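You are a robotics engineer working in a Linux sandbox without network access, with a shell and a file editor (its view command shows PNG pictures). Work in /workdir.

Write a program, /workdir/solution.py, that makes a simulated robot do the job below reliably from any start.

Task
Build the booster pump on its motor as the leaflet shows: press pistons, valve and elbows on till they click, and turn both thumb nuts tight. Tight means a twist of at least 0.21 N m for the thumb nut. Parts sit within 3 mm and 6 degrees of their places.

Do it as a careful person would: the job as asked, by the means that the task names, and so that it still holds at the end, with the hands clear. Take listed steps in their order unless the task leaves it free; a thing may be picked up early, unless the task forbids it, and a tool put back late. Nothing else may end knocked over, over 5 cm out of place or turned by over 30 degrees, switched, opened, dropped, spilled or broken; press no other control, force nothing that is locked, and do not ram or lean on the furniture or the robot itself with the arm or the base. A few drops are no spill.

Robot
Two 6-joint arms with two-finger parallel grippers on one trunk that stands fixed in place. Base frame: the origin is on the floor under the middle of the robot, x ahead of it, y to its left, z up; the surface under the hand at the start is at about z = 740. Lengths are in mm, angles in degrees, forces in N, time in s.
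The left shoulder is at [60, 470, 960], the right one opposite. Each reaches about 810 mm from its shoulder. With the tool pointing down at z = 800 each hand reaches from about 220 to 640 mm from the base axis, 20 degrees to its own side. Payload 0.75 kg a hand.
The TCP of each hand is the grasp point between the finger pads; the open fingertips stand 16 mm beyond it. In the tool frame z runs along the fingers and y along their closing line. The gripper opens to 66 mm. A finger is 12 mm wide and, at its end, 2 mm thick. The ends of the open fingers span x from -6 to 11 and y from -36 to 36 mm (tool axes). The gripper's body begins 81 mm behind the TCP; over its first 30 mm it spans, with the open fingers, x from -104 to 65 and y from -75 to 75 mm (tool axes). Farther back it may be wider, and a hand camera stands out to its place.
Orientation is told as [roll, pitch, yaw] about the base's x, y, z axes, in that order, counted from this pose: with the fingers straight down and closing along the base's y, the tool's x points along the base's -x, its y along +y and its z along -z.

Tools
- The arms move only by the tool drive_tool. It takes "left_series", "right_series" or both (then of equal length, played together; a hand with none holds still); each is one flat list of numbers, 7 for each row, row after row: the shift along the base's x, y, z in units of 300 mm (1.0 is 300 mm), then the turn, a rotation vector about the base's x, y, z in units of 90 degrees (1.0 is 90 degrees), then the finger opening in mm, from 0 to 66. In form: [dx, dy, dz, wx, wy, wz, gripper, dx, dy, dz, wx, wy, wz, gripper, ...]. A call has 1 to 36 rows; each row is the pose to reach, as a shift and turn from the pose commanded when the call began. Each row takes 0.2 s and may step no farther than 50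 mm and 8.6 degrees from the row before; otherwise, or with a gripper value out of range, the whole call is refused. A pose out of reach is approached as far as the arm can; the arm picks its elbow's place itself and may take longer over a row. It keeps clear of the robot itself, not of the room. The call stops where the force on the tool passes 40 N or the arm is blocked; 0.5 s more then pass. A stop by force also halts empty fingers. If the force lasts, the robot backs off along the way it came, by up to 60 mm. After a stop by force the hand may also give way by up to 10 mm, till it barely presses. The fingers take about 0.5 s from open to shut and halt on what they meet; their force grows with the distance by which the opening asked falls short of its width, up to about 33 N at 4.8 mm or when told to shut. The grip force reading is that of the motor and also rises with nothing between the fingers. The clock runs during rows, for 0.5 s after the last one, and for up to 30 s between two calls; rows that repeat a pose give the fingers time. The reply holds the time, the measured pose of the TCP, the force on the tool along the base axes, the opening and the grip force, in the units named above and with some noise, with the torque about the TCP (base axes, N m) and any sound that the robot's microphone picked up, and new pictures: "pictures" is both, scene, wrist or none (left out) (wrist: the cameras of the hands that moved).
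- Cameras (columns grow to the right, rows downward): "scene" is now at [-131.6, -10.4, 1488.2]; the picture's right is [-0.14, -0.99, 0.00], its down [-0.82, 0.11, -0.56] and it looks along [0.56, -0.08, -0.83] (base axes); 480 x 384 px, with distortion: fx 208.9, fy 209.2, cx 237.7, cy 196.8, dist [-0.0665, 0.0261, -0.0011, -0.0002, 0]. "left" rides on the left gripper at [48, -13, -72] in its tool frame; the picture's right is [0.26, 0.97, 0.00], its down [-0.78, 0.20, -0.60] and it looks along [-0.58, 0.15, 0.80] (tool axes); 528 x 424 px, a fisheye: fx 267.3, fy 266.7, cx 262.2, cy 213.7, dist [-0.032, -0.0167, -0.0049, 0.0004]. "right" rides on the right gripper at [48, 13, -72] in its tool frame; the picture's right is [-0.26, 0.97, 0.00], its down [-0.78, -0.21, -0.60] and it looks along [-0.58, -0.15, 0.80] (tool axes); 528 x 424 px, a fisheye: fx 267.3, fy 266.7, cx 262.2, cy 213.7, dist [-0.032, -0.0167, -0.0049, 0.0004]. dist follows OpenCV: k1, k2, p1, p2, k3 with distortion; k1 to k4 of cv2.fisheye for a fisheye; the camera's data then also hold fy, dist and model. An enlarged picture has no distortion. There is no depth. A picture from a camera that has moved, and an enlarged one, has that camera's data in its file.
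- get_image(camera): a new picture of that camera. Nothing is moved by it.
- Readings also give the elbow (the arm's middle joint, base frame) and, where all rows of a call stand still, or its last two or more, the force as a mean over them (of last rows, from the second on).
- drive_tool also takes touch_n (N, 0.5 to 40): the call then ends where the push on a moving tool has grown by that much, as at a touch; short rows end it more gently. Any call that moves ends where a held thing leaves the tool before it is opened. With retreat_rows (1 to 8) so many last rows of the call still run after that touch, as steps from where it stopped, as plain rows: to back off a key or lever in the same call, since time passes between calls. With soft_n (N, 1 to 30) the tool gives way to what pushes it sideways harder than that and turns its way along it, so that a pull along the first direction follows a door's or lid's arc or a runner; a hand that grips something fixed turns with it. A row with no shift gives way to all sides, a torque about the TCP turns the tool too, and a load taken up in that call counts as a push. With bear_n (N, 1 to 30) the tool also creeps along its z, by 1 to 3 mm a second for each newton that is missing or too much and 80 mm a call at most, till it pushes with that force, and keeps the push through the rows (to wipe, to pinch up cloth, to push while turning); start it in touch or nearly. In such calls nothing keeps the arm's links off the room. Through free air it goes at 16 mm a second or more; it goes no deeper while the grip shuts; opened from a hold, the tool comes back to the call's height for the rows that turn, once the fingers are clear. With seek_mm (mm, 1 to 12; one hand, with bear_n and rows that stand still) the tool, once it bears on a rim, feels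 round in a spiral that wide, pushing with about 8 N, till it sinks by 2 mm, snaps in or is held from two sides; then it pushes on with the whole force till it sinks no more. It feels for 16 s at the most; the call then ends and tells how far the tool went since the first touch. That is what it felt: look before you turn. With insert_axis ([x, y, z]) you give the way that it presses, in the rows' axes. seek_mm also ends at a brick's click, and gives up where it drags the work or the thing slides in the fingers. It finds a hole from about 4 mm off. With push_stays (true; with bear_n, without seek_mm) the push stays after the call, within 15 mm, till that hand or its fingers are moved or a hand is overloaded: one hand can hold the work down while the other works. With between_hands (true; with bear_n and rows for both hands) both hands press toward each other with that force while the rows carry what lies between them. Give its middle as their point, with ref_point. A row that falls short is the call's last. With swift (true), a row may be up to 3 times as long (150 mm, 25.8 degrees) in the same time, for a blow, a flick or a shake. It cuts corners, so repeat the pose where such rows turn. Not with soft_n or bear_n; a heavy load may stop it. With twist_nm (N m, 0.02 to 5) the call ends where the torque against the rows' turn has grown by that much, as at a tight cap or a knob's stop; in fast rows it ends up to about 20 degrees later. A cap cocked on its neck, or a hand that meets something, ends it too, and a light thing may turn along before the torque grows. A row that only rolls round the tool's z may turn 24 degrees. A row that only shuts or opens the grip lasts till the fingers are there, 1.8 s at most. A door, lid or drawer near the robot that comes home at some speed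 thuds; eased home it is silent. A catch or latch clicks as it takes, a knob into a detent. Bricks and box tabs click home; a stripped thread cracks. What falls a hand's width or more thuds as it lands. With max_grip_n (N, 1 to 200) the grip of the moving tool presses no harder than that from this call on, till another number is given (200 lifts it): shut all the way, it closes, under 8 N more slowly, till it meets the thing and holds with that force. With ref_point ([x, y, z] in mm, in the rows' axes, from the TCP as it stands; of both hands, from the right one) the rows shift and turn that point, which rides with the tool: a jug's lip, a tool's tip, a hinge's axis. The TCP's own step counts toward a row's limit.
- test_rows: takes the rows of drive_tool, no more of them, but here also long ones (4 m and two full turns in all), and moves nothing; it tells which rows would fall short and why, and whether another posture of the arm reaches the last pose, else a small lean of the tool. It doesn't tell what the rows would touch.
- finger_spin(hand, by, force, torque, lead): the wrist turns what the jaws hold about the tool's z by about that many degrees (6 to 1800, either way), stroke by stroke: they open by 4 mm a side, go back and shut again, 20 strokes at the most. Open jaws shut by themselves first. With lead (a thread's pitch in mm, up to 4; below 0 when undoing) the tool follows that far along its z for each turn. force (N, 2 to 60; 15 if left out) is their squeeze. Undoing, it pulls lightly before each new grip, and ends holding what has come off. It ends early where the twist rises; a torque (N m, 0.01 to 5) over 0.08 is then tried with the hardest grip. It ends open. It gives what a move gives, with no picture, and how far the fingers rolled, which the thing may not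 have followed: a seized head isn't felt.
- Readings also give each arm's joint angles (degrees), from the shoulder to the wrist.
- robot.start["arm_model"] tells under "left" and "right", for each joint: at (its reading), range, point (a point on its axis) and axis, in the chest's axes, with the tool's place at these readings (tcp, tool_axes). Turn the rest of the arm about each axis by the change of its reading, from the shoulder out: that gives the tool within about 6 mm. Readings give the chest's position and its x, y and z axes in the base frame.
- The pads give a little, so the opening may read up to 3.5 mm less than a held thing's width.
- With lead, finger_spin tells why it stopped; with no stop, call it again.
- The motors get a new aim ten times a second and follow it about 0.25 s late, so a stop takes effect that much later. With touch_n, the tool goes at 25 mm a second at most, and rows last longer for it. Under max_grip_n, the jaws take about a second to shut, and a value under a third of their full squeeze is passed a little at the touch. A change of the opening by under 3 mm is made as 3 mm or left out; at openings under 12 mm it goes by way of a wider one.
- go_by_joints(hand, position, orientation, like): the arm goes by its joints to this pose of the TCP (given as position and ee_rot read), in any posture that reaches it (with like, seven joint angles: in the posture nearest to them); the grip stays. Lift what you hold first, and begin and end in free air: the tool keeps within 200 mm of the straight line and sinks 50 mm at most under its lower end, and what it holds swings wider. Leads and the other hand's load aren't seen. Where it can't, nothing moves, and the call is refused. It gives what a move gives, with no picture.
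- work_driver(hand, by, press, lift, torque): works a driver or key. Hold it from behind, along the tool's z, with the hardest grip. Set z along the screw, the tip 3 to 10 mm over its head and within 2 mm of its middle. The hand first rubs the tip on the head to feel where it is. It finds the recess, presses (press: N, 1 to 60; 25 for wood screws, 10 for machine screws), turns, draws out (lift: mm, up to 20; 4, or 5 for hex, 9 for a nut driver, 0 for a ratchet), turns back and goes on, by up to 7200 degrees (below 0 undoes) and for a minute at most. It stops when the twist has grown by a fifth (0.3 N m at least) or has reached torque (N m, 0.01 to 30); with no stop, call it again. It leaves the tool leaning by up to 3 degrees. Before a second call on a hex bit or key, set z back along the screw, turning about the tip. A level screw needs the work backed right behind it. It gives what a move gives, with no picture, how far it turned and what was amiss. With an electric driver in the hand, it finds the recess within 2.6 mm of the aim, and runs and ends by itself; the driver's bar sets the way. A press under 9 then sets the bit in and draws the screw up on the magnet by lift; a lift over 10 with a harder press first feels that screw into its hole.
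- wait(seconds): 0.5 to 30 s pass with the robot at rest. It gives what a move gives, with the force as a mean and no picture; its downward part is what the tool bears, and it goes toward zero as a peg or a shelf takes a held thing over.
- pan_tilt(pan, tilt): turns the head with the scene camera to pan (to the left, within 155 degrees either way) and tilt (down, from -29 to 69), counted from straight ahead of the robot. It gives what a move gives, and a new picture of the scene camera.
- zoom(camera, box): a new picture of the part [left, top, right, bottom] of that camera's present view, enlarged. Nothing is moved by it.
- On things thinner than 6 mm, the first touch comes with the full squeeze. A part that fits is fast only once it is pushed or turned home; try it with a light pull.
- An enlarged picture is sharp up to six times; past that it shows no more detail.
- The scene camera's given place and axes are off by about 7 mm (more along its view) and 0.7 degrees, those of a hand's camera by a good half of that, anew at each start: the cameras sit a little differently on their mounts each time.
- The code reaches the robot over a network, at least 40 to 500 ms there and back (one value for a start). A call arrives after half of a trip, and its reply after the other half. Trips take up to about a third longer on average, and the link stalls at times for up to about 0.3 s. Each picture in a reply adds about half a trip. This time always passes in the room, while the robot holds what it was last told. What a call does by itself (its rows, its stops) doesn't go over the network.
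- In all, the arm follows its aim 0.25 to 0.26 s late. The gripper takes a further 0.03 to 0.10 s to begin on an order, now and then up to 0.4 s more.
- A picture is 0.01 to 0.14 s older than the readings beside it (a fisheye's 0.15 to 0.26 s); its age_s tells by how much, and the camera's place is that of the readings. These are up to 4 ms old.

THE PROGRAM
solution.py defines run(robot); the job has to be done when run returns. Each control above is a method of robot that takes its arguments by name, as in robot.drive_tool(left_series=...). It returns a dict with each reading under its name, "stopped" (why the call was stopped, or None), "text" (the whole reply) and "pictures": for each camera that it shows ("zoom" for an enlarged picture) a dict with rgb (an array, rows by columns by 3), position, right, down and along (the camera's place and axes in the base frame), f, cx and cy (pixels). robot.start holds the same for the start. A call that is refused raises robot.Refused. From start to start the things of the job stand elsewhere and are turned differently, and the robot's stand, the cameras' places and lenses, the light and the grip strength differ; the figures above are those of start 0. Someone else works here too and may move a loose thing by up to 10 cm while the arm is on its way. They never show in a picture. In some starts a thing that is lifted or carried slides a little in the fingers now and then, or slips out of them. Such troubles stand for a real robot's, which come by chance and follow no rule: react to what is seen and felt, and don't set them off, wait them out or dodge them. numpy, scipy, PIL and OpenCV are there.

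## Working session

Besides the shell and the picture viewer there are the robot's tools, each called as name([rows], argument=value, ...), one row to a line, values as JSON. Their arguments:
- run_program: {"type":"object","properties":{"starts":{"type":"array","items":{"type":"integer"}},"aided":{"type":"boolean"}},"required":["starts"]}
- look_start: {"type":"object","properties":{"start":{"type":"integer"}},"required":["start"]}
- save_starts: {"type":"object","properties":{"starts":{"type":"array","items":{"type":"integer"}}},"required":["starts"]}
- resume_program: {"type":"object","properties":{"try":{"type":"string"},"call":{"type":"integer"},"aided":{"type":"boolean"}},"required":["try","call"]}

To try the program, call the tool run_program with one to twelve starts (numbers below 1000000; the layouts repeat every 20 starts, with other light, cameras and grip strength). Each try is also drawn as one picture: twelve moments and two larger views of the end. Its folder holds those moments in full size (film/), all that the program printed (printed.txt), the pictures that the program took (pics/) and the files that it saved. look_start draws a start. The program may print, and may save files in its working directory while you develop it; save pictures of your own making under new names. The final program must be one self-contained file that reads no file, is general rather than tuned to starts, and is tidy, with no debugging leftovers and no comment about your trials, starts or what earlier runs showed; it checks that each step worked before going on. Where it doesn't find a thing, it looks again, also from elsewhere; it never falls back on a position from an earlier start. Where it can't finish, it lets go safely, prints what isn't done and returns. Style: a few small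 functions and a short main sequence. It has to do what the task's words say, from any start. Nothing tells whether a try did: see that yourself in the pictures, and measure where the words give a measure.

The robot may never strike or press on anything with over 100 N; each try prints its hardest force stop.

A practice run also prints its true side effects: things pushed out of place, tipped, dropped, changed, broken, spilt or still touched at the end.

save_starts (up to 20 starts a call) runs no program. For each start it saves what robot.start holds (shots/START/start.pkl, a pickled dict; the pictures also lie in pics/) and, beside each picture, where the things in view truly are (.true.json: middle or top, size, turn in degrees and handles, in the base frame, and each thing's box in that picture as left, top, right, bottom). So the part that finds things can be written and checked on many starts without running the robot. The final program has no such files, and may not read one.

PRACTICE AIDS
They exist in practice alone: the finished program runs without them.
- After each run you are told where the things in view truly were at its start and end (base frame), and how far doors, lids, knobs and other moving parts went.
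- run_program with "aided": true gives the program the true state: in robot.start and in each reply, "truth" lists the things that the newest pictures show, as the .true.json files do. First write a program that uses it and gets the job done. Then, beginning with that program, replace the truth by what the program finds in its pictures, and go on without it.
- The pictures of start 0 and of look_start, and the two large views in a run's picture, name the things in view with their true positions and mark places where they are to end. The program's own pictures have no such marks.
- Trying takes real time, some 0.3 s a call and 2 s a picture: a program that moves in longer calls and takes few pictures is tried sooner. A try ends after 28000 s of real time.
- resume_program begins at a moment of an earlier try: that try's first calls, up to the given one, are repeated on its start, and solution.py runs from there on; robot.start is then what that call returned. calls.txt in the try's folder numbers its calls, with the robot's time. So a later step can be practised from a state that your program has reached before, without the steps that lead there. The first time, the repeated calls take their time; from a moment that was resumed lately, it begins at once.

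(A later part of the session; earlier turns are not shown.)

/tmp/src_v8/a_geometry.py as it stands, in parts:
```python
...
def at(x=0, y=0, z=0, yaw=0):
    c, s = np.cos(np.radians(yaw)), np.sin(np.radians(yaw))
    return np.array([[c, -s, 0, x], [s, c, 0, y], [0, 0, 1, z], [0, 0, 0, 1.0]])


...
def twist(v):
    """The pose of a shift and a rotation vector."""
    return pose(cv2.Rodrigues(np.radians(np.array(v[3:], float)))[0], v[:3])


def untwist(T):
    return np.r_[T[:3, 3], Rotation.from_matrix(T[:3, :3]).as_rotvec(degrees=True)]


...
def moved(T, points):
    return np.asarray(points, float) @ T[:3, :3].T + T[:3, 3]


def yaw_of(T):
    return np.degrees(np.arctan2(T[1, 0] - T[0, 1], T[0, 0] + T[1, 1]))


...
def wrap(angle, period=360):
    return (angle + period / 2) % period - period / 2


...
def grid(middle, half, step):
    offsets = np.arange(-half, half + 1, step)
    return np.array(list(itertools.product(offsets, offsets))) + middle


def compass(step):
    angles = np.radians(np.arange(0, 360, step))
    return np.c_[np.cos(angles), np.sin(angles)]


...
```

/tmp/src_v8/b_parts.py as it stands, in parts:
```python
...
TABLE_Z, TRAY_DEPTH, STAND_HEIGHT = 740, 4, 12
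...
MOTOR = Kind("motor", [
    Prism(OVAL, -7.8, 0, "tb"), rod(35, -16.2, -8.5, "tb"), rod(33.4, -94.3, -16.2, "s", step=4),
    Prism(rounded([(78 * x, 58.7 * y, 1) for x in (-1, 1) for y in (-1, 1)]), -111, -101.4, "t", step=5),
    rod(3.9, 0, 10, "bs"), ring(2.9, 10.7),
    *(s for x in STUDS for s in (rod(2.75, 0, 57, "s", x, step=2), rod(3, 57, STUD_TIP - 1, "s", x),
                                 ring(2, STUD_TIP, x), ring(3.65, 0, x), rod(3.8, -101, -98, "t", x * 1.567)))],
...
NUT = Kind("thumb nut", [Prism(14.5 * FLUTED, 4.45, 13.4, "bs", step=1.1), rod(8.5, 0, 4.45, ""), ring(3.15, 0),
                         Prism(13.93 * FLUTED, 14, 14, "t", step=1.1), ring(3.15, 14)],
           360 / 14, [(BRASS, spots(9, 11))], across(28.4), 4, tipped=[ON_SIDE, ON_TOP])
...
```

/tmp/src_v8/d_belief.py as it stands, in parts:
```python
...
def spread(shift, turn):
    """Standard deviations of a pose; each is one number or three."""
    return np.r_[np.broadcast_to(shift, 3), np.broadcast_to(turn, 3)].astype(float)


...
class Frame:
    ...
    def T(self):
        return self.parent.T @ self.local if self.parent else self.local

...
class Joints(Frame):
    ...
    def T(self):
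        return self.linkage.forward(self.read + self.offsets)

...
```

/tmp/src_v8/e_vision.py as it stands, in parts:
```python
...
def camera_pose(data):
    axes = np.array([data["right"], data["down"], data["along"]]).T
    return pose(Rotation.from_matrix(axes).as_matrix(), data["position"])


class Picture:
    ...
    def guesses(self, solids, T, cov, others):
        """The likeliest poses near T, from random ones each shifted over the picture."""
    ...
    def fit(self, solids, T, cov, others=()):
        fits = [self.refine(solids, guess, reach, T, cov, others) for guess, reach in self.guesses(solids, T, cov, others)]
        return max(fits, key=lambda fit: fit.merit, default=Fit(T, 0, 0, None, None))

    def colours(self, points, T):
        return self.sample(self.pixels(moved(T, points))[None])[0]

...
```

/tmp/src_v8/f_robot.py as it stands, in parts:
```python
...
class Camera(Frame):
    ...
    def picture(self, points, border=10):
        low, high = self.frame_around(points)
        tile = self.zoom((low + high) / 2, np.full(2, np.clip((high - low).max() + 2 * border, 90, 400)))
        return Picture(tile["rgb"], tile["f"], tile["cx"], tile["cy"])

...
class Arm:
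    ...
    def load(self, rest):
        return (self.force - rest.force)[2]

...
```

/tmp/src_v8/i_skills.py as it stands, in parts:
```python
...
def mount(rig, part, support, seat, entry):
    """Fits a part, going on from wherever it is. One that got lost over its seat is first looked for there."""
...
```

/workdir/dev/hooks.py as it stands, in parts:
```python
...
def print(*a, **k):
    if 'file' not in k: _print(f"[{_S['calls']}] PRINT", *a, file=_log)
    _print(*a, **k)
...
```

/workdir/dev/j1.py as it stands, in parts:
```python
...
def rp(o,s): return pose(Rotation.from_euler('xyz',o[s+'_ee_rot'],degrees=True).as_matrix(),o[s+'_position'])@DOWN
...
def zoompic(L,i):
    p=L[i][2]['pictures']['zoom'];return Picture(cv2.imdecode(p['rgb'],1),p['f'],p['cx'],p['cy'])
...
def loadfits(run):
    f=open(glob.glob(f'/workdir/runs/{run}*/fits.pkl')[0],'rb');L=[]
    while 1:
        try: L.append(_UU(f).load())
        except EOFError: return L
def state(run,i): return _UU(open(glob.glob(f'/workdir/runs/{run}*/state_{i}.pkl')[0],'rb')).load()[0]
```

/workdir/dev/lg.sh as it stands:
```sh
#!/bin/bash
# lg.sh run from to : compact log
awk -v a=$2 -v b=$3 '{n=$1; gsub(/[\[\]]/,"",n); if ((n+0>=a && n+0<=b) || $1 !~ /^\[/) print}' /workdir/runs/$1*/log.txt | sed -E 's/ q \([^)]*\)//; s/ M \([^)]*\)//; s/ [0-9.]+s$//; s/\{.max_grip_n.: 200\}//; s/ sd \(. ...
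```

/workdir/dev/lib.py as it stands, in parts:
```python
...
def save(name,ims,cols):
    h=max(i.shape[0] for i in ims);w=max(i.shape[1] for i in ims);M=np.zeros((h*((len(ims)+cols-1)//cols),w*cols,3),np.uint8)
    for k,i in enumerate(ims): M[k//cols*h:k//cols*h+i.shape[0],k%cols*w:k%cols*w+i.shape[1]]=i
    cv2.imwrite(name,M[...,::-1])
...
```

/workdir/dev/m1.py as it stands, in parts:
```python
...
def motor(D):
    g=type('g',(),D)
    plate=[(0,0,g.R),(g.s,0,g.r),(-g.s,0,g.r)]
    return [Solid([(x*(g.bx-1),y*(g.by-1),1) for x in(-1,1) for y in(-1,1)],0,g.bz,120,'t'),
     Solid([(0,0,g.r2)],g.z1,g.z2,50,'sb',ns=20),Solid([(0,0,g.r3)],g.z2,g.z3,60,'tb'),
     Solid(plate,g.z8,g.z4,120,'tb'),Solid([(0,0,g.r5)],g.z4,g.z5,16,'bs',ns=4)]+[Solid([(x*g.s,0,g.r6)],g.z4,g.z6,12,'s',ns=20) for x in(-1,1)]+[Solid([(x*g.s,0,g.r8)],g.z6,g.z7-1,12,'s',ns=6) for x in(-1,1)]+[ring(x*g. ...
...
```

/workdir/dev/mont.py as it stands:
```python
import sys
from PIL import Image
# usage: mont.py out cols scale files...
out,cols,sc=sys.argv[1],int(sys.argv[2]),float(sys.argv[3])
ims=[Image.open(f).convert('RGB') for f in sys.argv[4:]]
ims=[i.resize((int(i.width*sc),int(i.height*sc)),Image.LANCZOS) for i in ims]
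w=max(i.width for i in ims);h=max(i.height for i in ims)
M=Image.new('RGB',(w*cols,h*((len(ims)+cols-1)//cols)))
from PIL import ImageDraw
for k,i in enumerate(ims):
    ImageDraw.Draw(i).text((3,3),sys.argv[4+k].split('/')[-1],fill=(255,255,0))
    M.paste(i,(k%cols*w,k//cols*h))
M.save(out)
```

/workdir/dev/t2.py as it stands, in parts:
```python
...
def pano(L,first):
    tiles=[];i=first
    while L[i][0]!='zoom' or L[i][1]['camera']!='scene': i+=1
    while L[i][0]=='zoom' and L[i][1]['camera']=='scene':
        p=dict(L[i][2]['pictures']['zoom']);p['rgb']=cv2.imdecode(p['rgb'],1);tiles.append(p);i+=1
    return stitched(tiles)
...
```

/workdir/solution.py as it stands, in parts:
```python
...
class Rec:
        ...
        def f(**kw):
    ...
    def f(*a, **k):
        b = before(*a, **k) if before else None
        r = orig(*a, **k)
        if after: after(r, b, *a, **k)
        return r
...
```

```bash
cd /workdir && cat dev/t5.py dev/t2.py dev/lib.py dev/ed.py; grep -n "def \|^class " src/a_geometry.py src/c_kinematics.py | cut -c1-140
```

```text
# replay of the first search
from j1 import *
class Replay:
    class Refused(Exception): pass
    def __init__(s,L,i=1):
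        s.L=L;s.i=i;s.start=s.dec(L[0][2])
    def dec(s,o):
        o=dict(o);o['pictures']={k:{**p,'rgb':cv2.imdecode(p['rgb'],1)} for k,p in o['pictures'].items()};return o
    def __getattr__(s,name):
        def f(**kw):
            if s.L[s.i][0]!=name: raise StopIteration(f'{s.i} {name} vs {s.L[s.i][0]}')
            s.i+=1;return s.dec(s.L[s.i-1][2])
        return f
if __name__=='__main__':
  import lib
  _search=lib.search;SC={}
  def search2(*a):
    r=_search(*a);SC[a[2].name]=sorted([s for s,f in r],reverse=True);return r
  lib.search=search2
  for run in sys.argv[1:]:
    L=load(run);rig=Rig(Replay(L));t0=time.time();n=int(run.split('start')[1])
    try: find(rig)
    except (StopIteration,RuntimeError) as e: print('  more views wanted',[p.kind.name for p in rig.lost])
    tr=truths(n);out=[]
    for p in rig.parts:
        c=[norm(p.T[:2,3]-t['centre'][:2]) for t in tr if p.kind.name in t['name']]
        if not c or min(c)>(16 if p.kind is ELBOW else 7): out.append(f'{p.kind.name} {p.T[:2,3].round()} off {min(c,default=-1):.0f}')
    cnt=lambda k:KIT.count(k)
    print(run,f'{time.time()-t0:.0f}s label {rig.label:.1f}',out,' '.join(f'{k.name[:3]} {SC[k.name][cnt(k)-1]:.2f}' for k in KINDS),flush=True)
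from j1 import *
def pano(L,first):
    tiles=[];i=first
    while L[i][0]!='zoom' or L[i][1]['camera']!='scene': i+=1
    while L[i][0]=='zoom' and L[i][1]['camera']=='scene':
        p=dict(L[i][2]['pictures']['zoom']);p['rgb']=cv2.imdecode(p['rgb'],1);tiles.append(p);i+=1
    return stitched(tiles)
if __name__=='__main__':
  for run,cp,first in (('040_start66',10,474),('040_start79',2,148),('040_start63',4,190),('040_start72',1,68),('037_start29',14,1012)):
    L=load(run)
    try: rig=state(run,cp);pic=pano(L,first)
    except Exception as e: print(run,e);continue
    print(run)
    for k in KINDS:
        s=''
        for score,fit in search(pic,rig.scene.T,k,*BENCH)[:7]:
            if score<.22: continue
            T=rig.scene.T@fit.T;mid=pic.pixels(moved(fit.T,[0,0,k.height/2]))
            d,p=least((norm(pic.pixels(moved(inv(rig.scene.T)@p.T,[0,0,p.kind.height/2]))-mid)*fit.T[2,3]/pic.f,p) for p in rig.parts)
            s+=f' {score:.2f}:{"SAME" if p.kind is k else p.kind.name[:7]}@{d:.0f}'
        print(f'  {k.name:14}',s)
import glob,pickle,json,sys,time,os
from PIL import Image
for _f in sorted(glob.glob('/workdir/src/*.py')): exec(compile(open(_f).read(),_f,'exec'))
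np.set_printoptions(precision=2,suppress=True,linewidth=200)
def loadpic(f):
    f=f.rsplit('.',1)[0];p=json.load(open(f+'.json'));p['rgb']=np.array(Image.open(f+'.png').convert('RGB'));return p
def overlay(im,pic,solids,T,others=(),sc=1):
    P,t=pic.outline(solids,T,others)
    if not len(P): return
    uv,n=pic.project(P,t,T);close=max(1,.2*pic.f/T[2,3]);d,g=pic.nearest_edges(uv,n,2*close)
    for u,ok in zip(uv,(g>0)&(abs(d)<close)): cv2.circle(im,tuple((((u+.5)*sc-.5)*16).astype(int).tolist()),14,(0,255,0) if ok else (255,0,0),-1,cv2.LINE_AA,4)
def canvas(pic,sc=1): return cv2.resize(pic.image.clip(0,255).astype(np.uint8),None,fx=sc,fy=sc,interpolation=cv2.INTER_CUBIC)
def save(name,ims,cols):
    h=max(i.shape[0] for i in ims);w=max(i.shape[1] for i in ims);M=np.zeros((h*((len(ims)+cols-1)//cols),w*cols,3),np.uint8)
    for k,i in enumerate(ims): M[k//cols*h:k//cols*h+i.shape[0],k%cols*w:k%cols*w+i.shape[1]]=i
    cv2.imwrite(name,M[...,::-1])
KINDS=[MOTOR,BEARING,WOBBLE,HOUSING,DIAPHRAGM,PISTON,VALVE_PLATE,VALVE,GASKET,HEAD,NUT,ELBOW]
def truths(n): return json.load(open(f'/workdir/shots/{n%20}/pics/000_scene.true.json'))['things']
import glob
def path(f): return '/workdir/'+f if '/' in f else glob.glob(f'/workdir/src/{f}*.py')[0]
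def sub(f,a,b,n=1):
    f=path(f);s=open(f).read();assert a in s,(f,a);assert n==0 or s.count(a)==n,(f,a,s.count(a));open(f,'w').write(s.replace(a,b))
def between(f,a,b,new):
    f=path(f);s=open(f).read();i=s.index(a);j=s.index(b,i+1) if b else len(s);open(f,'w').write(s[:i]+new+s[j:])
src/a_geometry.py:18:class Trouble(Exception):
src/a_geometry.py:24:def pose(rotation, position):
src/a_geometry.py:30:def at(x=0, y=0, z=0, yaw=0):
src/a_geometry.py:35:def pitched(angle):
src/a_geometry.py:40:def rolled(angle):
src/a_geometry.py:45:def twist(v):
src/a_geometry.py:50:def untwist(T):
src/a_geometry.py:54:def small(T):
src/a_geometry.py:59:def carried(T):
src/a_geometry.py:65:def moved(T, points):
src/a_geometry.py:69:def yaw_of(T):
src/a_geometry.py:73:def tilt_of(T):
src/a_geometry.py:77:def is_upright(T):
src/a_geometry.py:81:def wrap(angle, period=360):
src/a_geometry.py:85:def least(entries, default=None):
src/a_geometry.py:90:def corners_of(middle, half):
src/a_geometry.py:94:def grid(middle, half, step):
src/a_geometry.py:99:def compass(step):
src/a_geometry.py:106:class Solid:
src/a_geometry.py:111:    def edges(self, eye):
src/a_geometry.py:114:    def distance(self, points):
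src/a_geometry.py:117:    def hides(self, points, eye, margin):
src/a_geometry.py:126:class Hull(Solid):
src/a_geometry.py:129:    def __init__(self, corners, lines=()):
src/a_geometry.py:139:class Prism(Solid):
src/a_geometry.py:145:    def __init__(self, outline, low, high, shown="tbs", place=np.eye(4), step=2.0):
src/a_geometry.py:159:    def along_rim(self, step):
src/a_geometry.py:168:    def edges(self, eye):
src/a_geometry.py:179:class Screen(Solid):
src/a_geometry.py:182:    def __init__(self, solid, T):
src/a_geometry.py:186:def rounded(discs):
src/a_geometry.py:193:def rod(radius, low, high, shown="tbs", x=0, y=0, **more):
src/a_geometry.py:197:def ring(radius, z, x=0, y=0, **more):
src/a_geometry.py:201:def box(xs, ys, zs):
src/c_kinematics.py:10:def leaning(heading, lean):
src/c_kinematics.py:15:class Linkage:
src/c_kinematics.py:18:    def __init__(self, shoulder):
src/c_kinematics.py:22:    def forward(self, joints):
src/c_kinematics.py:27:    def inverse(self, T):
src/c_kinematics.py:39:    def jacobian(self, joints):
src/c_kinematics.py:44:    def steps(self, start, goal):
src/c_kinematics.py:51:    def heading(self, point):
```

```bash
cd /workdir && cat > /tmp/c1.py <<'E'
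from t2 import *
ims=[]
def clutter2(picture,camera,motor):
    view, points = inv(camera.T), grid(motor.T[:2, 3], 280, 5)
    around_base = moved(motor.T, np.c_[compass(10) * (105, 85), np.full(36, MOTOR.bottom)])
    mat = np.median(picture.colours(around_base, view), 0)
    col=picture.colours(np.c_[points, np.full(len(points), TABLE_Z)], view)
    ratio=np.log((np.maximum(col,0)+8)/(mat+8))
    return points,col,(np.ptp(ratio,axis=1)>.16)|(abs(ratio.mean(1))>.8),mat
for run in ('041_start81','041_start86','041_start93','041_start95','040_start63','040_start66','040_start72','040_start79','039_start21','039_start35','039_start46','039_start52'):
    L=load(run);rig=state(run,0);pic=pano(L,1)
    pts,col,bad,mat=clutter2(pic,rig.scene,rig.motor);n=int(np.sqrt(len(pts)))
    im=col.reshape(n,n,3).clip(0,255).astype(np.uint8);b=bad.reshape(n,n)
    if pts[1,0]!=pts[0,0]: im,b=im.transpose(1,0,2),b.T
    im=cv2.resize(im[::-1,::-1].copy(),None,fx=3,fy=3,interpolation=0);b=cv2.resize(b[::-1,::-1].astype(np.uint8),None,fx=3,fy=3,interpolation=0)
    m=np.zeros_like(b);m[1::3,1::3]=1
    im[(b*m)>0]=(255,0,0);ims.append(im);print(run,mat.round())
save('/tmp/m.png',ims,4)
E
dev/py /tmp/c1.py
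```

```text
041_start81 [ 67. 107.  99.]
041_start86 [60. 87. 79.]
041_start93 [50. 74. 67.]
041_start95 [61. 86. 76.]
040_start63 [ 69. 100.  86.]
040_start66 [ 73. 110.  96.]
040_start72 [49. 77. 71.]
040_start79 [70. 96. 87.]
039_start21 [ 73. 104.  96.]
039_start35 [ 71. 104.  92.]
039_start46 [ 71. 104.  95.]
039_start52 [57. 89. 79.]
```

View /tmp/m.png

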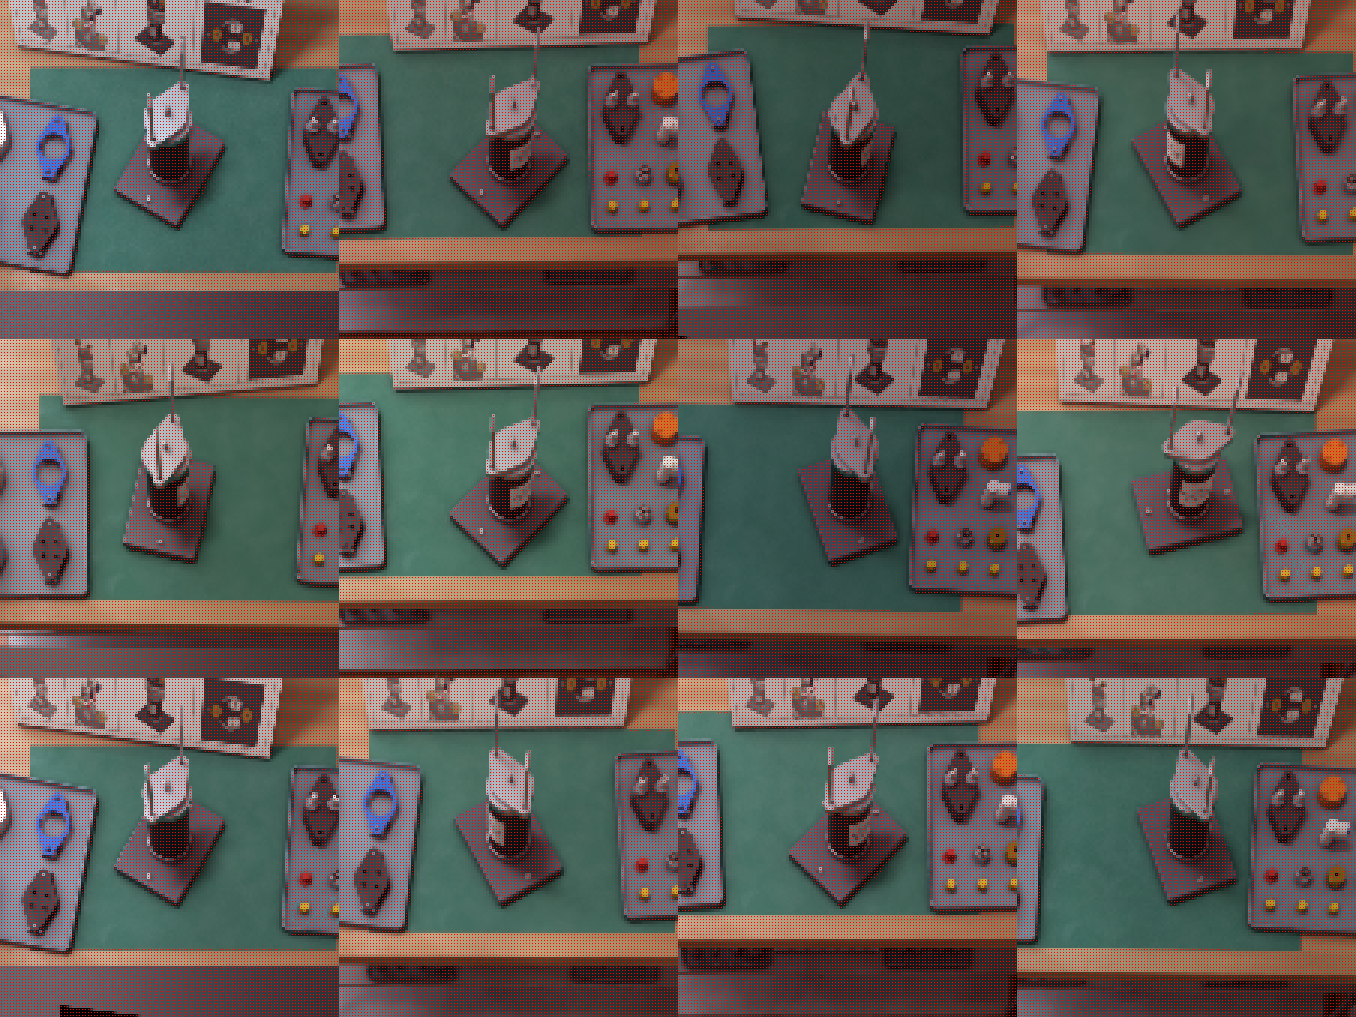

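```bash
cd /workdir && n=$(grep -n "would meet" runs/041_start93/log.txt | head -1 | cut -d: -f1); sed -n "$((n-12)),$((n+22))p" runs/041_start93/log.txt | grep -v "fit p" | sed -E 's/ rot \([^)]*\)//; s/ F \([^)]*\) M \S+//' | cut -c1-190; grep -c "would meet" runs/04*/log.txt runs/03[679]*/log.txt | grep -v ":0"
```

```text
[455] R t1018 n2 diaphragm to (425.4 41.1 747.9) err (0.6 -1.3 2.4) g 4.6 q (63 54 69 -44 43 81) 
[456] R t1019 n2 diaphragm to (425.4 41.1 742.2) err (2.5 1.9 7.5) g 4.6 q (63 54 68 -45 43 81) 
[457] R t1020 n1 tips (415.3 48.2 756.4) g 4.8 q (63 54 68 -45 43 82) 
[457] -- let_go
[458] R t1021 n2 tips (415.5 48.1 756.3) g 17.8 q (63 54 68 -45 43 82) {'max_grip_n': 200}
[459] R t1023 n4 Fingers to (415.5 48.1 786.3) err (-1.6 -1.7 -12.2) g 17.8 q (63 52 68 -42 45 78) 
[459] ==== checkpoint 4 real 1247s
[459]       motor (455.4 -78.9 851.2 -0.2 -0.1 166.3)
[459] ==== step 4 piston t1023
[459] plan right piston w14 lean 10 heading 15 world lean 10  1s
[460] L t1029 n21 Fingers to (340.3 59.5 1027.2) err (-1.4 1.0 -7.0) g 65.9 q (56 3 99 -1 42 5) 
[460] -- pick
[461] KEY right hand out of reach, approached as far as the arm can row 6 (row 6: the arm would meet the other arm; short by 14.0 mm and 0.0 degrees)
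[461] R t1031 n14 Fingers to (413.4 45.6 944.9) err (-1.6 0.9 -89.0) g 17.8 q (63 44 67 -35 52 68) 
[461] PRINT Trouble: the right arm was stopped.
[461] -- stand_back
[461] -- let_go
[462] R t1032 n2 tips (412.3 45.8 857.4) g 27.7 q (63 44 67 -35 53 69) {'max_grip_n': 200}
[463] KEY right hand out of reach, approached as far as the arm can row 1 (row 1: the arm would meet the other arm; short by 33.0 mm and 2.0 degrees)
[463] R t1033 n4 Fingers to (412.3 45.8 887.4) err (0.1 0.2 -29.5) g 27.7 q (63 44 67 -35 53 69) 
[463] PRINT Trouble: the right arm was stopped.
[463] -- stand_back
[463] -- let_go
[464] R t1035 n2 tips (412.4 46.5 858.4) g 37.8 q (63 44 67 -35 53 68) {'max_grip_n': 200}
[465] KEY right hand out of reach, approached as far as the arm can row 1 (row 1: the arm would meet the other arm; short by 32.0 mm and 2.0 degrees)
[465] R t1036 n4 Fingers to (412.4 46.5 888.4) err (0.1 0.1 -29.5) g 37.8 q (63 44 66 -35 53 68) 
[465] PRINT Trouble: the right arm was stopped.
[465] -- stand_back
[465] -- let_go
[466] R t1037 n2 tips (412.6 46.4 860.4) g 47.9 q (63 44 66 -35 53 68) {'max_grip_n': 200}
[467] KEY right hand out of reach, approached as far as the arm can row 1 (row 1: the arm would meet the other arm; short by 33.0 mm and 2.0 degrees)
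[467] R t1038 n4 Fingers to (412.6 46.4 890.4) err (0.1 0.1 -29.6) g 47.9 q (63 44 66 -35 53 68) 
[467] PRINT Trouble: the right arm was stopped.
[467] -- stand_back
[467] -- let_go
runs/041_start93/log.txt:365
runs/037_start20/log.txt:4
```

```bash
cd /workdir && for r in 040_start63 040_start72 040_start79 041_start86 041_start95 037_start29; do echo "== $r $(grep -c 'fit.*thumb nut' runs/$r/log.txt)"; awk '/^\[[0-9]+\] -- /{last=$3} /fit.*thumb nut.*BAD/{print last, $0}' runs/$r/log.txt | sed -E 's/ +/ /g; s/thumb nut BAD//' | cut -c1-140 | head -8; done
```

```text
== 040_start63 22
tighten [673] fit p673 left  sh 0.14 me 0.14 n 83 d (0.4 0.1 0.1 -0.0 -0.0 5.2) sd (0.8 0.8 0.8 0.2 0.2 8.0) 0.1s
tighten [674] fit p674 left  sh 0.21 me 0.18 n 112 d (-2.5 -7.9 -0.7 -0.0 0.0 -8.2) sd (3.2 3.3 0.8 0.2 0.2 8.3) 0.2s
== 040_start72 65
== 040_start79 51
tighten [995] fit p995 right  sh 0.11 me 0.09 n 128 d (1.8 0.1 -0.1 0.0 -0.0 3.8) sd (0.8 0.8 0.7 0.2 0.2 8.0) 0.2s
== 041_start86 74
tighten [758] fit p758 right  sh 0.31 me 0.29 n 142 d (1.0 0.8 1.4 -0.0 -0.0 -1.3) sd (0.9 0.8 0.7 0.2 0.2 8.0) 0.1s
tighten [879] fit p879 right  sh 0.26 me 0.23 n 139 d (-1.7 -1.0 -0.3 0.0 -0.0 -8.9) sd (0.8 0.8 0.7 0.2 0.2 8.0) 0.2s
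tighten [895] fit p895 right  sh 0.47 me 0.27 n 137 d (-2.0 -4.3 -3.5 -0.0 0.1 -9.5) sd (1.0 0.9 0.7 0.2 0.2 8.1) 0.2s
tighten [911] fit p911 right  sh 0.34 me 0.27 n 142 d (-3.3 1.0 1.0 0.0 -0.0 10.9) sd (1.0 0.9 0.7 0.2 0.2 8.0) 0.2s
tighten [927] fit p927 right  sh 0.28 me 0.26 n 142 d (-0.0 1.3 1.0 0.0 -0.0 -12.6) sd (0.9 1.0 0.7 0.2 0.2 8.0) 0.1s
tighten [928] fit p928 right  sh 0.41 me 0.37 n 138 d (-1.9 -7.4 -1.6 0.0 0.0 -9.1) sd (3.1 3.5 0.7 0.2 0.2 8.3) 0.2s
== 041_start95 52
tighten [1242] fit p1242 right  sh 0.27 me 0.25 n 147 d (1.7 -0.6 0.3 0.0 -0.0 0.7) sd (0.8 0.8 0.8 0.2 0.2 8.1) 0.2s
tighten [1243] fit p1243 right  sh 0.28 me 0.27 n 146 d (3.7 0.6 -0.2 -0.0 0.0 -3.0) sd (3.1 3.5 0.8 0.2 0.2 8.3) 0.2s
tighten [1254] fit p1254 right  sh 0.24 me 0.23 n 142 d (1.0 -1.0 -0.3 -0.1 -0.0 -8.1) sd (1.2 1.2 0.8 0.2 0.2 11.4) 0.2s
tighten [1255] fit p1255 right  sh 0.29 me 0.28 n 140 d (4.7 -1.0 -0.0 -0.1 -0.0 -17.8) sd (3.2 3.6 0.8 0.2 0.2 11.6) 0.2s
tighten [1266] fit p1266 right  sh 0.27 me 0.24 n 142 d (1.4 -1.5 -1.1 -0.1 -0.0 -22.0) sd (1.2 1.2 0.9 0.2 0.2 13.9) 0.2s
tighten [1267] fit p1267 right  sh 0.29 me 0.26 n 143 d (5.7 -4.1 1.2 -0.0 -0.0 -1.9) sd (3.2 3.6 0.9 0.2 0.2 14.1) 0.2s
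tighten [1278] fit p1278 right  sh 0.28 me 0.26 n 141 d (1.1 -1.3 -0.6 -0.1 -0.0 -19.0) sd (1.2 1.2 0.9 0.2 0.2 16.0) 0.2s
tighten [1279] fit p1279 right  sh 0.29 me 0.27 n 140 d (7.0 -4.0 -0.2 -0.1 -0.1 -20.0) sd (3.2 3.6 0.9 0.2 0.2 16.2) 0.2s
== 037_start29 55
pick [781] fit p781 right  sh 0.18 me 0.18 n 136 d (0.2 0.0 0.0 -0.0 -0.0 0.0) sd (0.6 0.7 0.8 0.2 0.2 0.5) 0.1s
tighten [841] fit p841 right  sh 0.28 me 0.24 n 138 d (-2.2 -0.5 -0.1 0.0 0.0 -4.7) sd (0.8 0.9 0.7 0.2 0.2 8.0) 0.2s
```

```bash
cd /workdir && cat > /tmp/n1.py <<'E'
from j1 import *
for run in ('041_start86','040_start79'):
    L=load(run);Fs=[f for f in loadfits(run) if f[1] is NUT]
    rnd=np.random.default_rng(0);bad=0;bad2=0;n=0;s=''
    for num,k,T,share,others in Fs[12::2]:
        pic=zoompic(L,num)
        for off in (0,6.4,12.86):
            T0=T@twist(np.r_[rnd.normal(0,.4,3),0,0,off]);cov=np.diag(spread(.8,(.2,.2,8))**2)
            a=pic.fit(NUT.solids,T0,cov,others);n+=1
            if a.merit<.5:
                bad+=1;b=pic.fit(NUT.solids,T0@at(yaw=12.86),cov,others);s+=f' p{num}/{off}:{a.merit:.2f}>{b.merit:.2f}({share:.2f})'
                bad2+=b.merit<.5
    print(run,n,bad,bad2,s)
E
dev/py /tmp/n1.py
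```

```text
041_start86 84 0 0 
040_start79 57 0 0 
```

```bash
cd /workdir && grep -A1 "fit.*thumb nut.*BAD" runs/041_start86/log.txt runs/040_start79/log.txt -h | grep "fit" | sed -E 's/ +/ /g; s/thumb nut//' | cut -c1-140; bash dev/lg.sh 041_start86 928 940 130 | grep -v "^\[9[0-9]*\] [LR] t"; bash dev/lg.sh 041_start86 866 880 170 | sed -E 's/ rot \([^)]*\)//'
```

```text
[758] fit p758 right  BAD sh 0.31 me 0.29 n 142 d (1.0 0.8 1.4 -0.0 -0.0 -1.3) sd (0.9 0.8 0.7 0.2 0.2 8.0) 0.1s
[759] fit p759 right  ok sh 0.95 me 0.87 n 142 d (1.8 1.6 3.2 -0.2 -0.0 -3.2) sd (3.1 3.5 0.7 0.2 0.2 8.3) 0.2s
[879] fit p879 right  BAD sh 0.26 me 0.23 n 139 d (-1.7 -1.0 -0.3 0.0 -0.0 -8.9) sd (0.8 0.8 0.7 0.2 0.2 8.0) 0.2s
[880] fit p880 right  ok sh 0.99 me 0.96 n 139 d (1.0 0.9 -0.3 0.1 -0.0 -19.2) sd (3.1 3.5 0.7 0.2 0.2 8.3) 0.2s
[895] fit p895 right  BAD sh 0.47 me 0.27 n 137 d (-2.0 -4.3 -3.5 -0.0 0.1 -9.5) sd (1.0 0.9 0.7 0.2 0.2 8.1) 0.2s
[896] fit p896 right  ok sh 0.97 me 0.96 n 142 d (0.1 0.4 0.5 0.0 -0.0 -9.6) sd (3.2 3.5 0.7 0.2 0.2 8.3) 0.2s
[911] fit p911 right  BAD sh 0.34 me 0.27 n 142 d (-3.3 1.0 1.0 0.0 -0.0 10.9) sd (1.0 0.9 0.7 0.2 0.2 8.0) 0.2s
[912] fit p912 right  ok sh 0.97 me 0.96 n 143 d (-0.2 0.2 0.2 0.0 -0.1 12.5) sd (3.2 3.5 0.7 0.2 0.2 8.3) 0.2s
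[927] fit p927 right  BAD sh 0.28 me 0.26 n 142 d (-0.0 1.3 1.0 0.0 -0.0 -12.6) sd (0.9 1.0 0.7 0.2 0.2 8.0) 0.1s
[928] fit p928 right  BAD sh 0.41 me 0.37 n 138 d (-1.9 -7.4 -1.6 0.0 0.0 -9.1) sd (3.1 3.5 0.7 0.2 0.2 8.3) 0.2s
[995] fit p995 right  BAD sh 0.11 me 0.09 n 128 d (1.8 0.1 -0.1 0.0 -0.0 3.8) sd (0.8 0.8 0.7 0.2 0.2 8.0) 0.2s
[996] fit p996 right  ok sh 0.94 me 0.88 n 129 d (8.3 -4.0 1.0 0.0 -0.0 -16.9) sd (3.3 3.3 0.7 0.2 0.2 8.3) 0.2s
[928]   fit p928 right thumb nut     BAD sh 0.41 me 0.37 n 138 d (-1.9 -7.4 -1.6 0.0 0.0 -9.1)
[928] PRINT Trouble: the thumb nut is not where it was.
[928] -- stand_back
[928] -- let_go
[930] KEY right hand out of reach, approached as far as the arm can row 1 (row 1: the arm is stretched; short by 9.0 mm and 0.0 de
[930] PRINT Trouble: the right arm was stopped.
[930] -- stand_back
[930] -- let_go
[933] -- tighten
[935]   fit p935 left  motor         ok  sh 0.79 me 0.79 n 351 d (-0.8 0.2 0.2 -0.1 0.0 -0.2)
[939]   fit p939 right thumb nut     ok  sh 0.97 me 0.97 n 141 d (0.9 0.0 -0.1 0.0 0.0 -7.5)
[939]   fit p939 right pump head     ok  sh 0.78 me 0.76 n 290 d (-0.5 -0.4 0.1 0.1 0.1 0.3)
[939] nut (-42.1 -0.4 60.8) (14.3) motor (517.1 -36.7 851.2 -0.1 -0.0 137.0)
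[866]   fit p866 right thumb nut     ok  sh 0.96 me 0.94 n 140 d (-0.8 -0.1 -1.1 0.1 -0.1 11.2)
[866]   fit p866 right pump head     ok  sh 0.81 me 0.79 n 314 d (-0.3 -0.3 -0.1 0.2 0.0 -0.3)
[866] nut (-42.3 -0.3 62.5) (12.1) motor (516.9 -37.3 851.2 -0.1 -0.0 137.0)
[867] R t1280 Fingers to (547.2 -62.2 933.4) err (-0.8 -1.1 1.4) F (-3.9 -2.7 -0.3) M -0.02 g 41.9 
[868] R t1281 Fingers to (547.2 -62.2 933.4) err (3.0 -0.2 -0.2) F (2.7 0.8 0.1) M 0.03 g 41.9 
[869] R t1282 Fingers to (547.2 -62.2 933.4) err (-1.4 -1.2 -6.3) F (-0.7 0.0 1.0) M -0.03 g 41.9 
[870] R t1283 Fingers to (547.2 -62.2 933.4) err (-0.7 0.5 -4.5) F (-0.7 0.2 -1.5) M 0.01 g 41.9 
[871] R t1284 Fingers to (547.2 -62.2 924.4) err (-3.8 -6.1 -3.8) F (9.1 4.4 -0.4) M 0.06 g 42.1 
[872] R t1285 Fingers to (547.2 -62.2 922.4) err (-1.1 0.8 -0.2) F (-1.1 -0.8 -0.5) M 0.07 g 41.9 
[873] R t1287 tips (546.8 -59.3 924.0) F (-2.7 -0.7 -0.8) M -0.03 g 28.3 {'max_grip_n': 6}
[874] R t1290 tips (552.4 -61.1 923.4) F (4.8 4.2 -0.7) M -0.01 g 26.9 
[875] STOPPED stopped in row 10 (right hand): the held thing left the tool; the commanded pose is now the measured one
[875] TEXT stopped in row 10 (right hand): the held thing left the tool; the commanded pose is now the measured one
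[875] R t1294 tips (553.4 -64.2 932.0) F (1.5 2.3 0.2) M -0.06 g 0.0 
[876] R t1295 tips (553.2 -63.8 931.8) F (0.3 2.7 1.2) M -0.07 g 41.9 
[877] R t1296 Fingers to (553.2 -63.8 942.8) err (-1.0 1.8 -1.8) F (0.0 0.1 -2.0) M 0.07 g 41.9 
[878] R t1301 tips (547.4 -59.0 941.5) F (-4.4 -2.7 -0.7) M -0.08 g 41.9 
[879]   fit p879 right thumb nut     BAD sh 0.26 me 0.23 n 139 d (-1.7 -1.0 -0.3 0.0 -0.0 -8.9)
[880]   fit p880 right thumb nut     ok  sh 0.99 me 0.96 n 139 d (1.0 0.9 -0.3 0.1 -0.0 -19.2)
[880]   fit p880 right pump head     ok  sh 0.75 me 0.72 n 313 d (-0.7 -0.6 0.2 0.1 -0.1 0.6)
[880] nut (-42.3 -0.3 62.0) (18.6) motor (517.4 -36.5 851.2 -0.1 -0.0 137.2)
```

```bash
cd /workdir && cat > /tmp/n1.py <<'E'
from j1 import *
run='041_start86';L=load(run);Fs={f[0]:f for f in loadfits(run) if f[1] is NUT}
rnd=np.random.default_rng(0)
for num in (759,880,896,912,939):
    _,k,T,share,others=Fs[num];pic=zoompic(L,num);s=''
    for off in np.arange(-12,13,3):
        T0=T@twist(np.r_[rnd.normal(0,.4,3),0,0,off]);cov=np.diag(spread(.8,(.2,.2,8))**2)
        g=pic.guesses(NUT.solids,T0,cov,others)
        a=pic.fit(NUT.solids,T0,cov,others)
        s+=f' {a.merit:.2f}'
        if a.merit<.5: s+=f'>{pic.fit(NUT.solids,T0@at(yaw=12.86),cov,others).merit:.2f}'
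    print(num,s,'reach',g[0][1],'scale',round(pic.f/T[2,3],1),[round(wrap(yaw_of(inv(T)@x),25.7)) for x,_ in g])
E
dev/py /tmp/n1.py
```

```text
759  0.94 0.95 0.95 0.95 0.94 0.96 0.95 0.95 0.95 reach 6 scale 5.4 [-1, -1, -1, 0, 1, 0]
880  0.96 0.96 0.97 0.97 0.97 0.97 0.96 0.97 0.95 reach 6 scale 4.9 [-2, -1, -2, -2, -4, -4]
896  0.96 0.96 0.97 0.97 0.97 0.96 0.96 0.96 0.96 reach 6 scale 4.7 [2, 1, 2, -1, 1, 0]
912  0.96 0.96 0.96 0.97 0.97 0.96 0.97 0.96 0.96 reach 6 scale 4.7 [-4, -3, -4, -1, -3, 5]
939  0.96 0.97 0.97 0.97 0.97 0.97 0.97 0.96 0.96 reach 6 scale 4.7 [1, -2, 0, -1, 1, 1]
```

```bash
cd /workdir && cat > /tmp/n1.py <<'E'
from j1 import *
run='041_start86';L=load(run);Fs={f[0]:f for f in loadfits(run) if f[1] is NUT}
rnd=np.random.default_rng(0)
def cp(i): return camera_pose(L[i][2]['pictures']['zoom'])
for num,ref in ((879,880),(895,896),(911,912),(927,939),(928,939)):
    _,k,T,share,others=Fs[ref];pic=zoompic(L,num);s='';C=inv(cp(num))@cp(ref);T=C@T;others=[(C@a,b,c) for a,b,c in others]
    best=max((pic.fit(NUT.solids,T@at(yaw=y),np.diag(spread(3,(.2,.2,8))**2),others) for y in (0,6,13,19)),key=lambda f:f.share)
    print(num,'best',round(best.share,2),untwist(inv(T)@best.T))
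    for off in np.arange(-12,13,3):
        T0=T@twist(np.r_[rnd.normal(0,.4,3),0,0,off]);cov=np.diag(spread(.8,(.2,.2,8))**2)
        a=pic.fit(NUT.solids,T0,cov,others)
        s+=f' {a.merit:.2f}'
        if a.merit<.5: s+=f'>{pic.fit(NUT.solids,T0@at(yaw=12.86),cov,others).merit:.2f}'
    print(num,s)
E
dev/py /tmp/n1.py; python3 dev/mont.py /tmp/m.jpg 4 0.6 runs/041_start86/fit_0{879,895,911,928}.jpg
```

```text
879 best 0.78 [  1.16   5.06 -10.01   0.1   -0.08  24.47]
879  0.26>0.23 0.28>0.25 0.23>0.22 0.24>0.26 0.23>0.23 0.22>0.26 0.29>0.21 0.24>0.25 0.26>0.26
895 best 0.93 [ 0.02  3.33 -6.5   0.21 -0.01 -0.17]
895  0.27>0.23 0.24>0.28 0.27>0.26 0.25>0.22 0.29>0.24 0.29>0.27 0.25>0.25 0.30>0.28 0.22>0.23
911 best 0.89 [ 0.89  3.84 -7.15  0.18 -0.05 -0.11]
911  0.23>0.28 0.24>0.23 0.25>0.24 0.26>0.22 0.30>0.30 0.24>0.22 0.25>0.28 0.23>0.23 0.29>0.28
927 best 0.61 [  0.64   6.76 -14.56   0.03  -0.05  23.36]
927  0.29>0.27 0.29>0.28 0.27>0.24 0.24>0.21 0.29>0.22 0.28>0.24 0.28>0.25 0.24>0.24 0.24>0.24
928 best 0.95 [ 0.14  1.48 -5.    0.18 -0.11 24.83]
928  0.68 0.68 0.65 0.68 0.71 0.71 0.71 0.67 0.69
```

View /tmp/m.jpg

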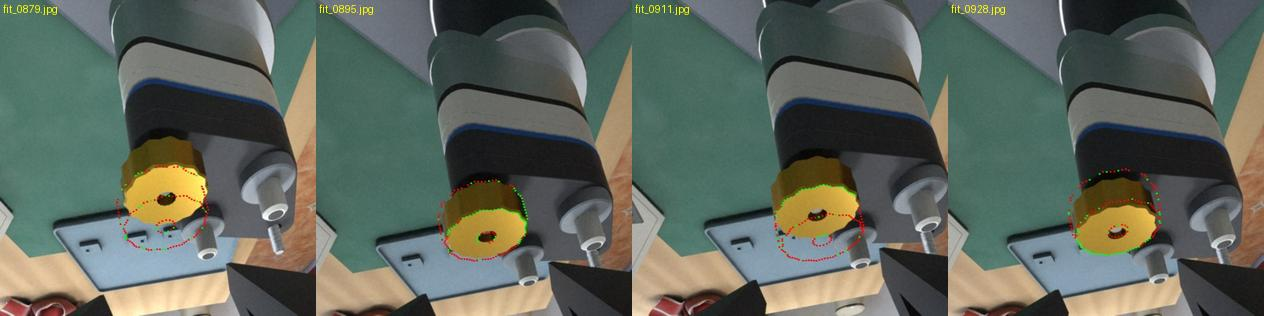

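```bash
cd /workdir && cat > /tmp/n2.py <<'E'
from j1 import *
for run in ('041_start86','041_start95','040_start79','040_start72'):
    L=load(run);st=L[0][2];mount={s:inv(rp(st,s))@camera_pose(st['pictures'][s]) for s in('left','right')};last={s:rp(st,s) for s in mount};out=[]
    for i,(n,kw,o) in enumerate(L):
        if 'left_position' in o: last={s:rp(o,s) for s in mount}
        if n=='zoom' and kw['camera']!='scene':
            s=kw['camera'];T=camera_pose(o['pictures']['zoom'])@inv(mount[s]);d=norm((T-last[s])[:3,3]);out.append((i,d));last[s]=T
    d=np.array([x for _,x in out]);print(run,len(d),np.percentile(d,[50,80,90,95,99]).round(2),[(i,round(x,1)) for i,x in out if x>1.2])
    if run.endswith('86'): print([(i,round(x,1)) for i,x in out if i in(758,759,879,880,895,896,911,912,927,928)],L[879][2].keys(),L[879][2]['pictures']['zoom'].get('age_s'))
E
dev/py /tmp/n2.py
```

```text
041_start86 260 [0.49 0.74 1.08 1.43 4.37] [(11, np.float64(1.3)), (51, np.float64(1.6)), (110, np.float64(1.3)), (407, np.float64(2.3)), (447, np.float64(1.6)), (758, np.float64(3.6)), (759, np.float64(3.1)), (774, np.float64(4.1)), (866, np.float64(4.7)), (879, np.float64(5.2)), (880, np.float64(1.2)), (895, np.float64(2.0)), (911, np.float64(5.3)), (912, np.float64(2.1)), (927, np.float64(2.7)), (1118, np.float64(1.4)), (1133, np.float64(1.3)), (1463, np.float64(1.5))]
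[(758, np.float64(3.6)), (759, np.float64(3.1)), (879, np.float64(5.2)), (880, np.float64(1.2)), (895, np.float64(2.0)), (896, np.float64(1.1)), (911, np.float64(5.3)), (912, np.float64(2.1)), (927, np.float64(2.7)), (928, np.float64(0.8))] dict_keys(['stopped', 'text', '1.78 times; it has an f, cx and cy of its own', 'truth', 'pictures']) 0.184
041_start95 226 [0.67 1.15 1.24 1.32 1.52] [(15, np.float64(1.5)), (19, np.float64(1.3)), (81, np.float64(1.2)), (86, np.float64(1.2)), (126, np.float64(1.2)), (171, np.float64(1.4)), (208, np.float64(1.5)), (210, np.float64(1.4)), (217, np.float64(1.6)), (223, np.float64(1.9)), (240, np.float64(1.4)), (258, np.float64(1.2)), (305, np.float64(1.5)), (460, np.float64(1.2)), (463, np.float64(1.3)), (503, np.float64(1.2)), (506, np.float64(1.2)), (581, np.float64(1.3)), (599, np.float64(1.3)), (606, np.float64(1.2)), (615, np.float64(1.3)), (629, np.float64(1.2)), (676, np.float64(1.3)), (700, np.float64(1.3)), (903, np.float64(1.4)), (1140, np.float64(1.4)), (1242, np.float64(1.2)), (1261, np.float64(1.4)), (1285, np.float64(1.3))]
040_start79 224 [0.5  0.7  0.8  0.92 1.21] [(15, np.float64(1.6)), (72, np.float64(1.5)), (186, np.float64(1.2))]
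040_start72 243 [0.85 1.13 1.32 1.57 1.92] [(24, np.float64(1.5)), (68, np.float64(1.2)), (224, np.float64(1.3)), (229, np.float64(1.9)), (231, np.float64(1.7)), (236, np.float64(2.6)), (264, np.float64(1.2)), (407, np.float64(1.5)), (603, np.float64(1.6)), (614, np.float64(1.3)), (644, np.float64(1.2)), (650, np.float64(1.6)), (729, np.float64(1.3)), (752, np.float64(2.2)), (769, np.float64(1.2)), (776, np.float64(1.6)), (902, np.float64(1.3)), (910, np.float64(1.4)), (916, np.float64(1.3)), (929, np.float64(1.6)), (935, np.float64(1.5)), (942, np.float64(1.4)), (948, np.float64(1.3)), (970, np.float64(1.3)), (976, np.float64(1.2)), (988, np.float64(1.3)), (995, np.float64(1.8)), (1009, np.float64(1.5)), (1015, np.float64(1.3)), (1021, np.float64(1.3)), (1030, np.float64(1.7)), (1037, np.float64(1.2)), (1050, np.float64(1.4)), (1056, np.float64(1.3)), (1063, np.float64(1.9)), (1069, np.float64(1.9)), (1076, np.float64(1.5)), (1082, np.float64(1.7)), (1106, np.float64(1.3)), (1109, np.float64(1.3))]
```

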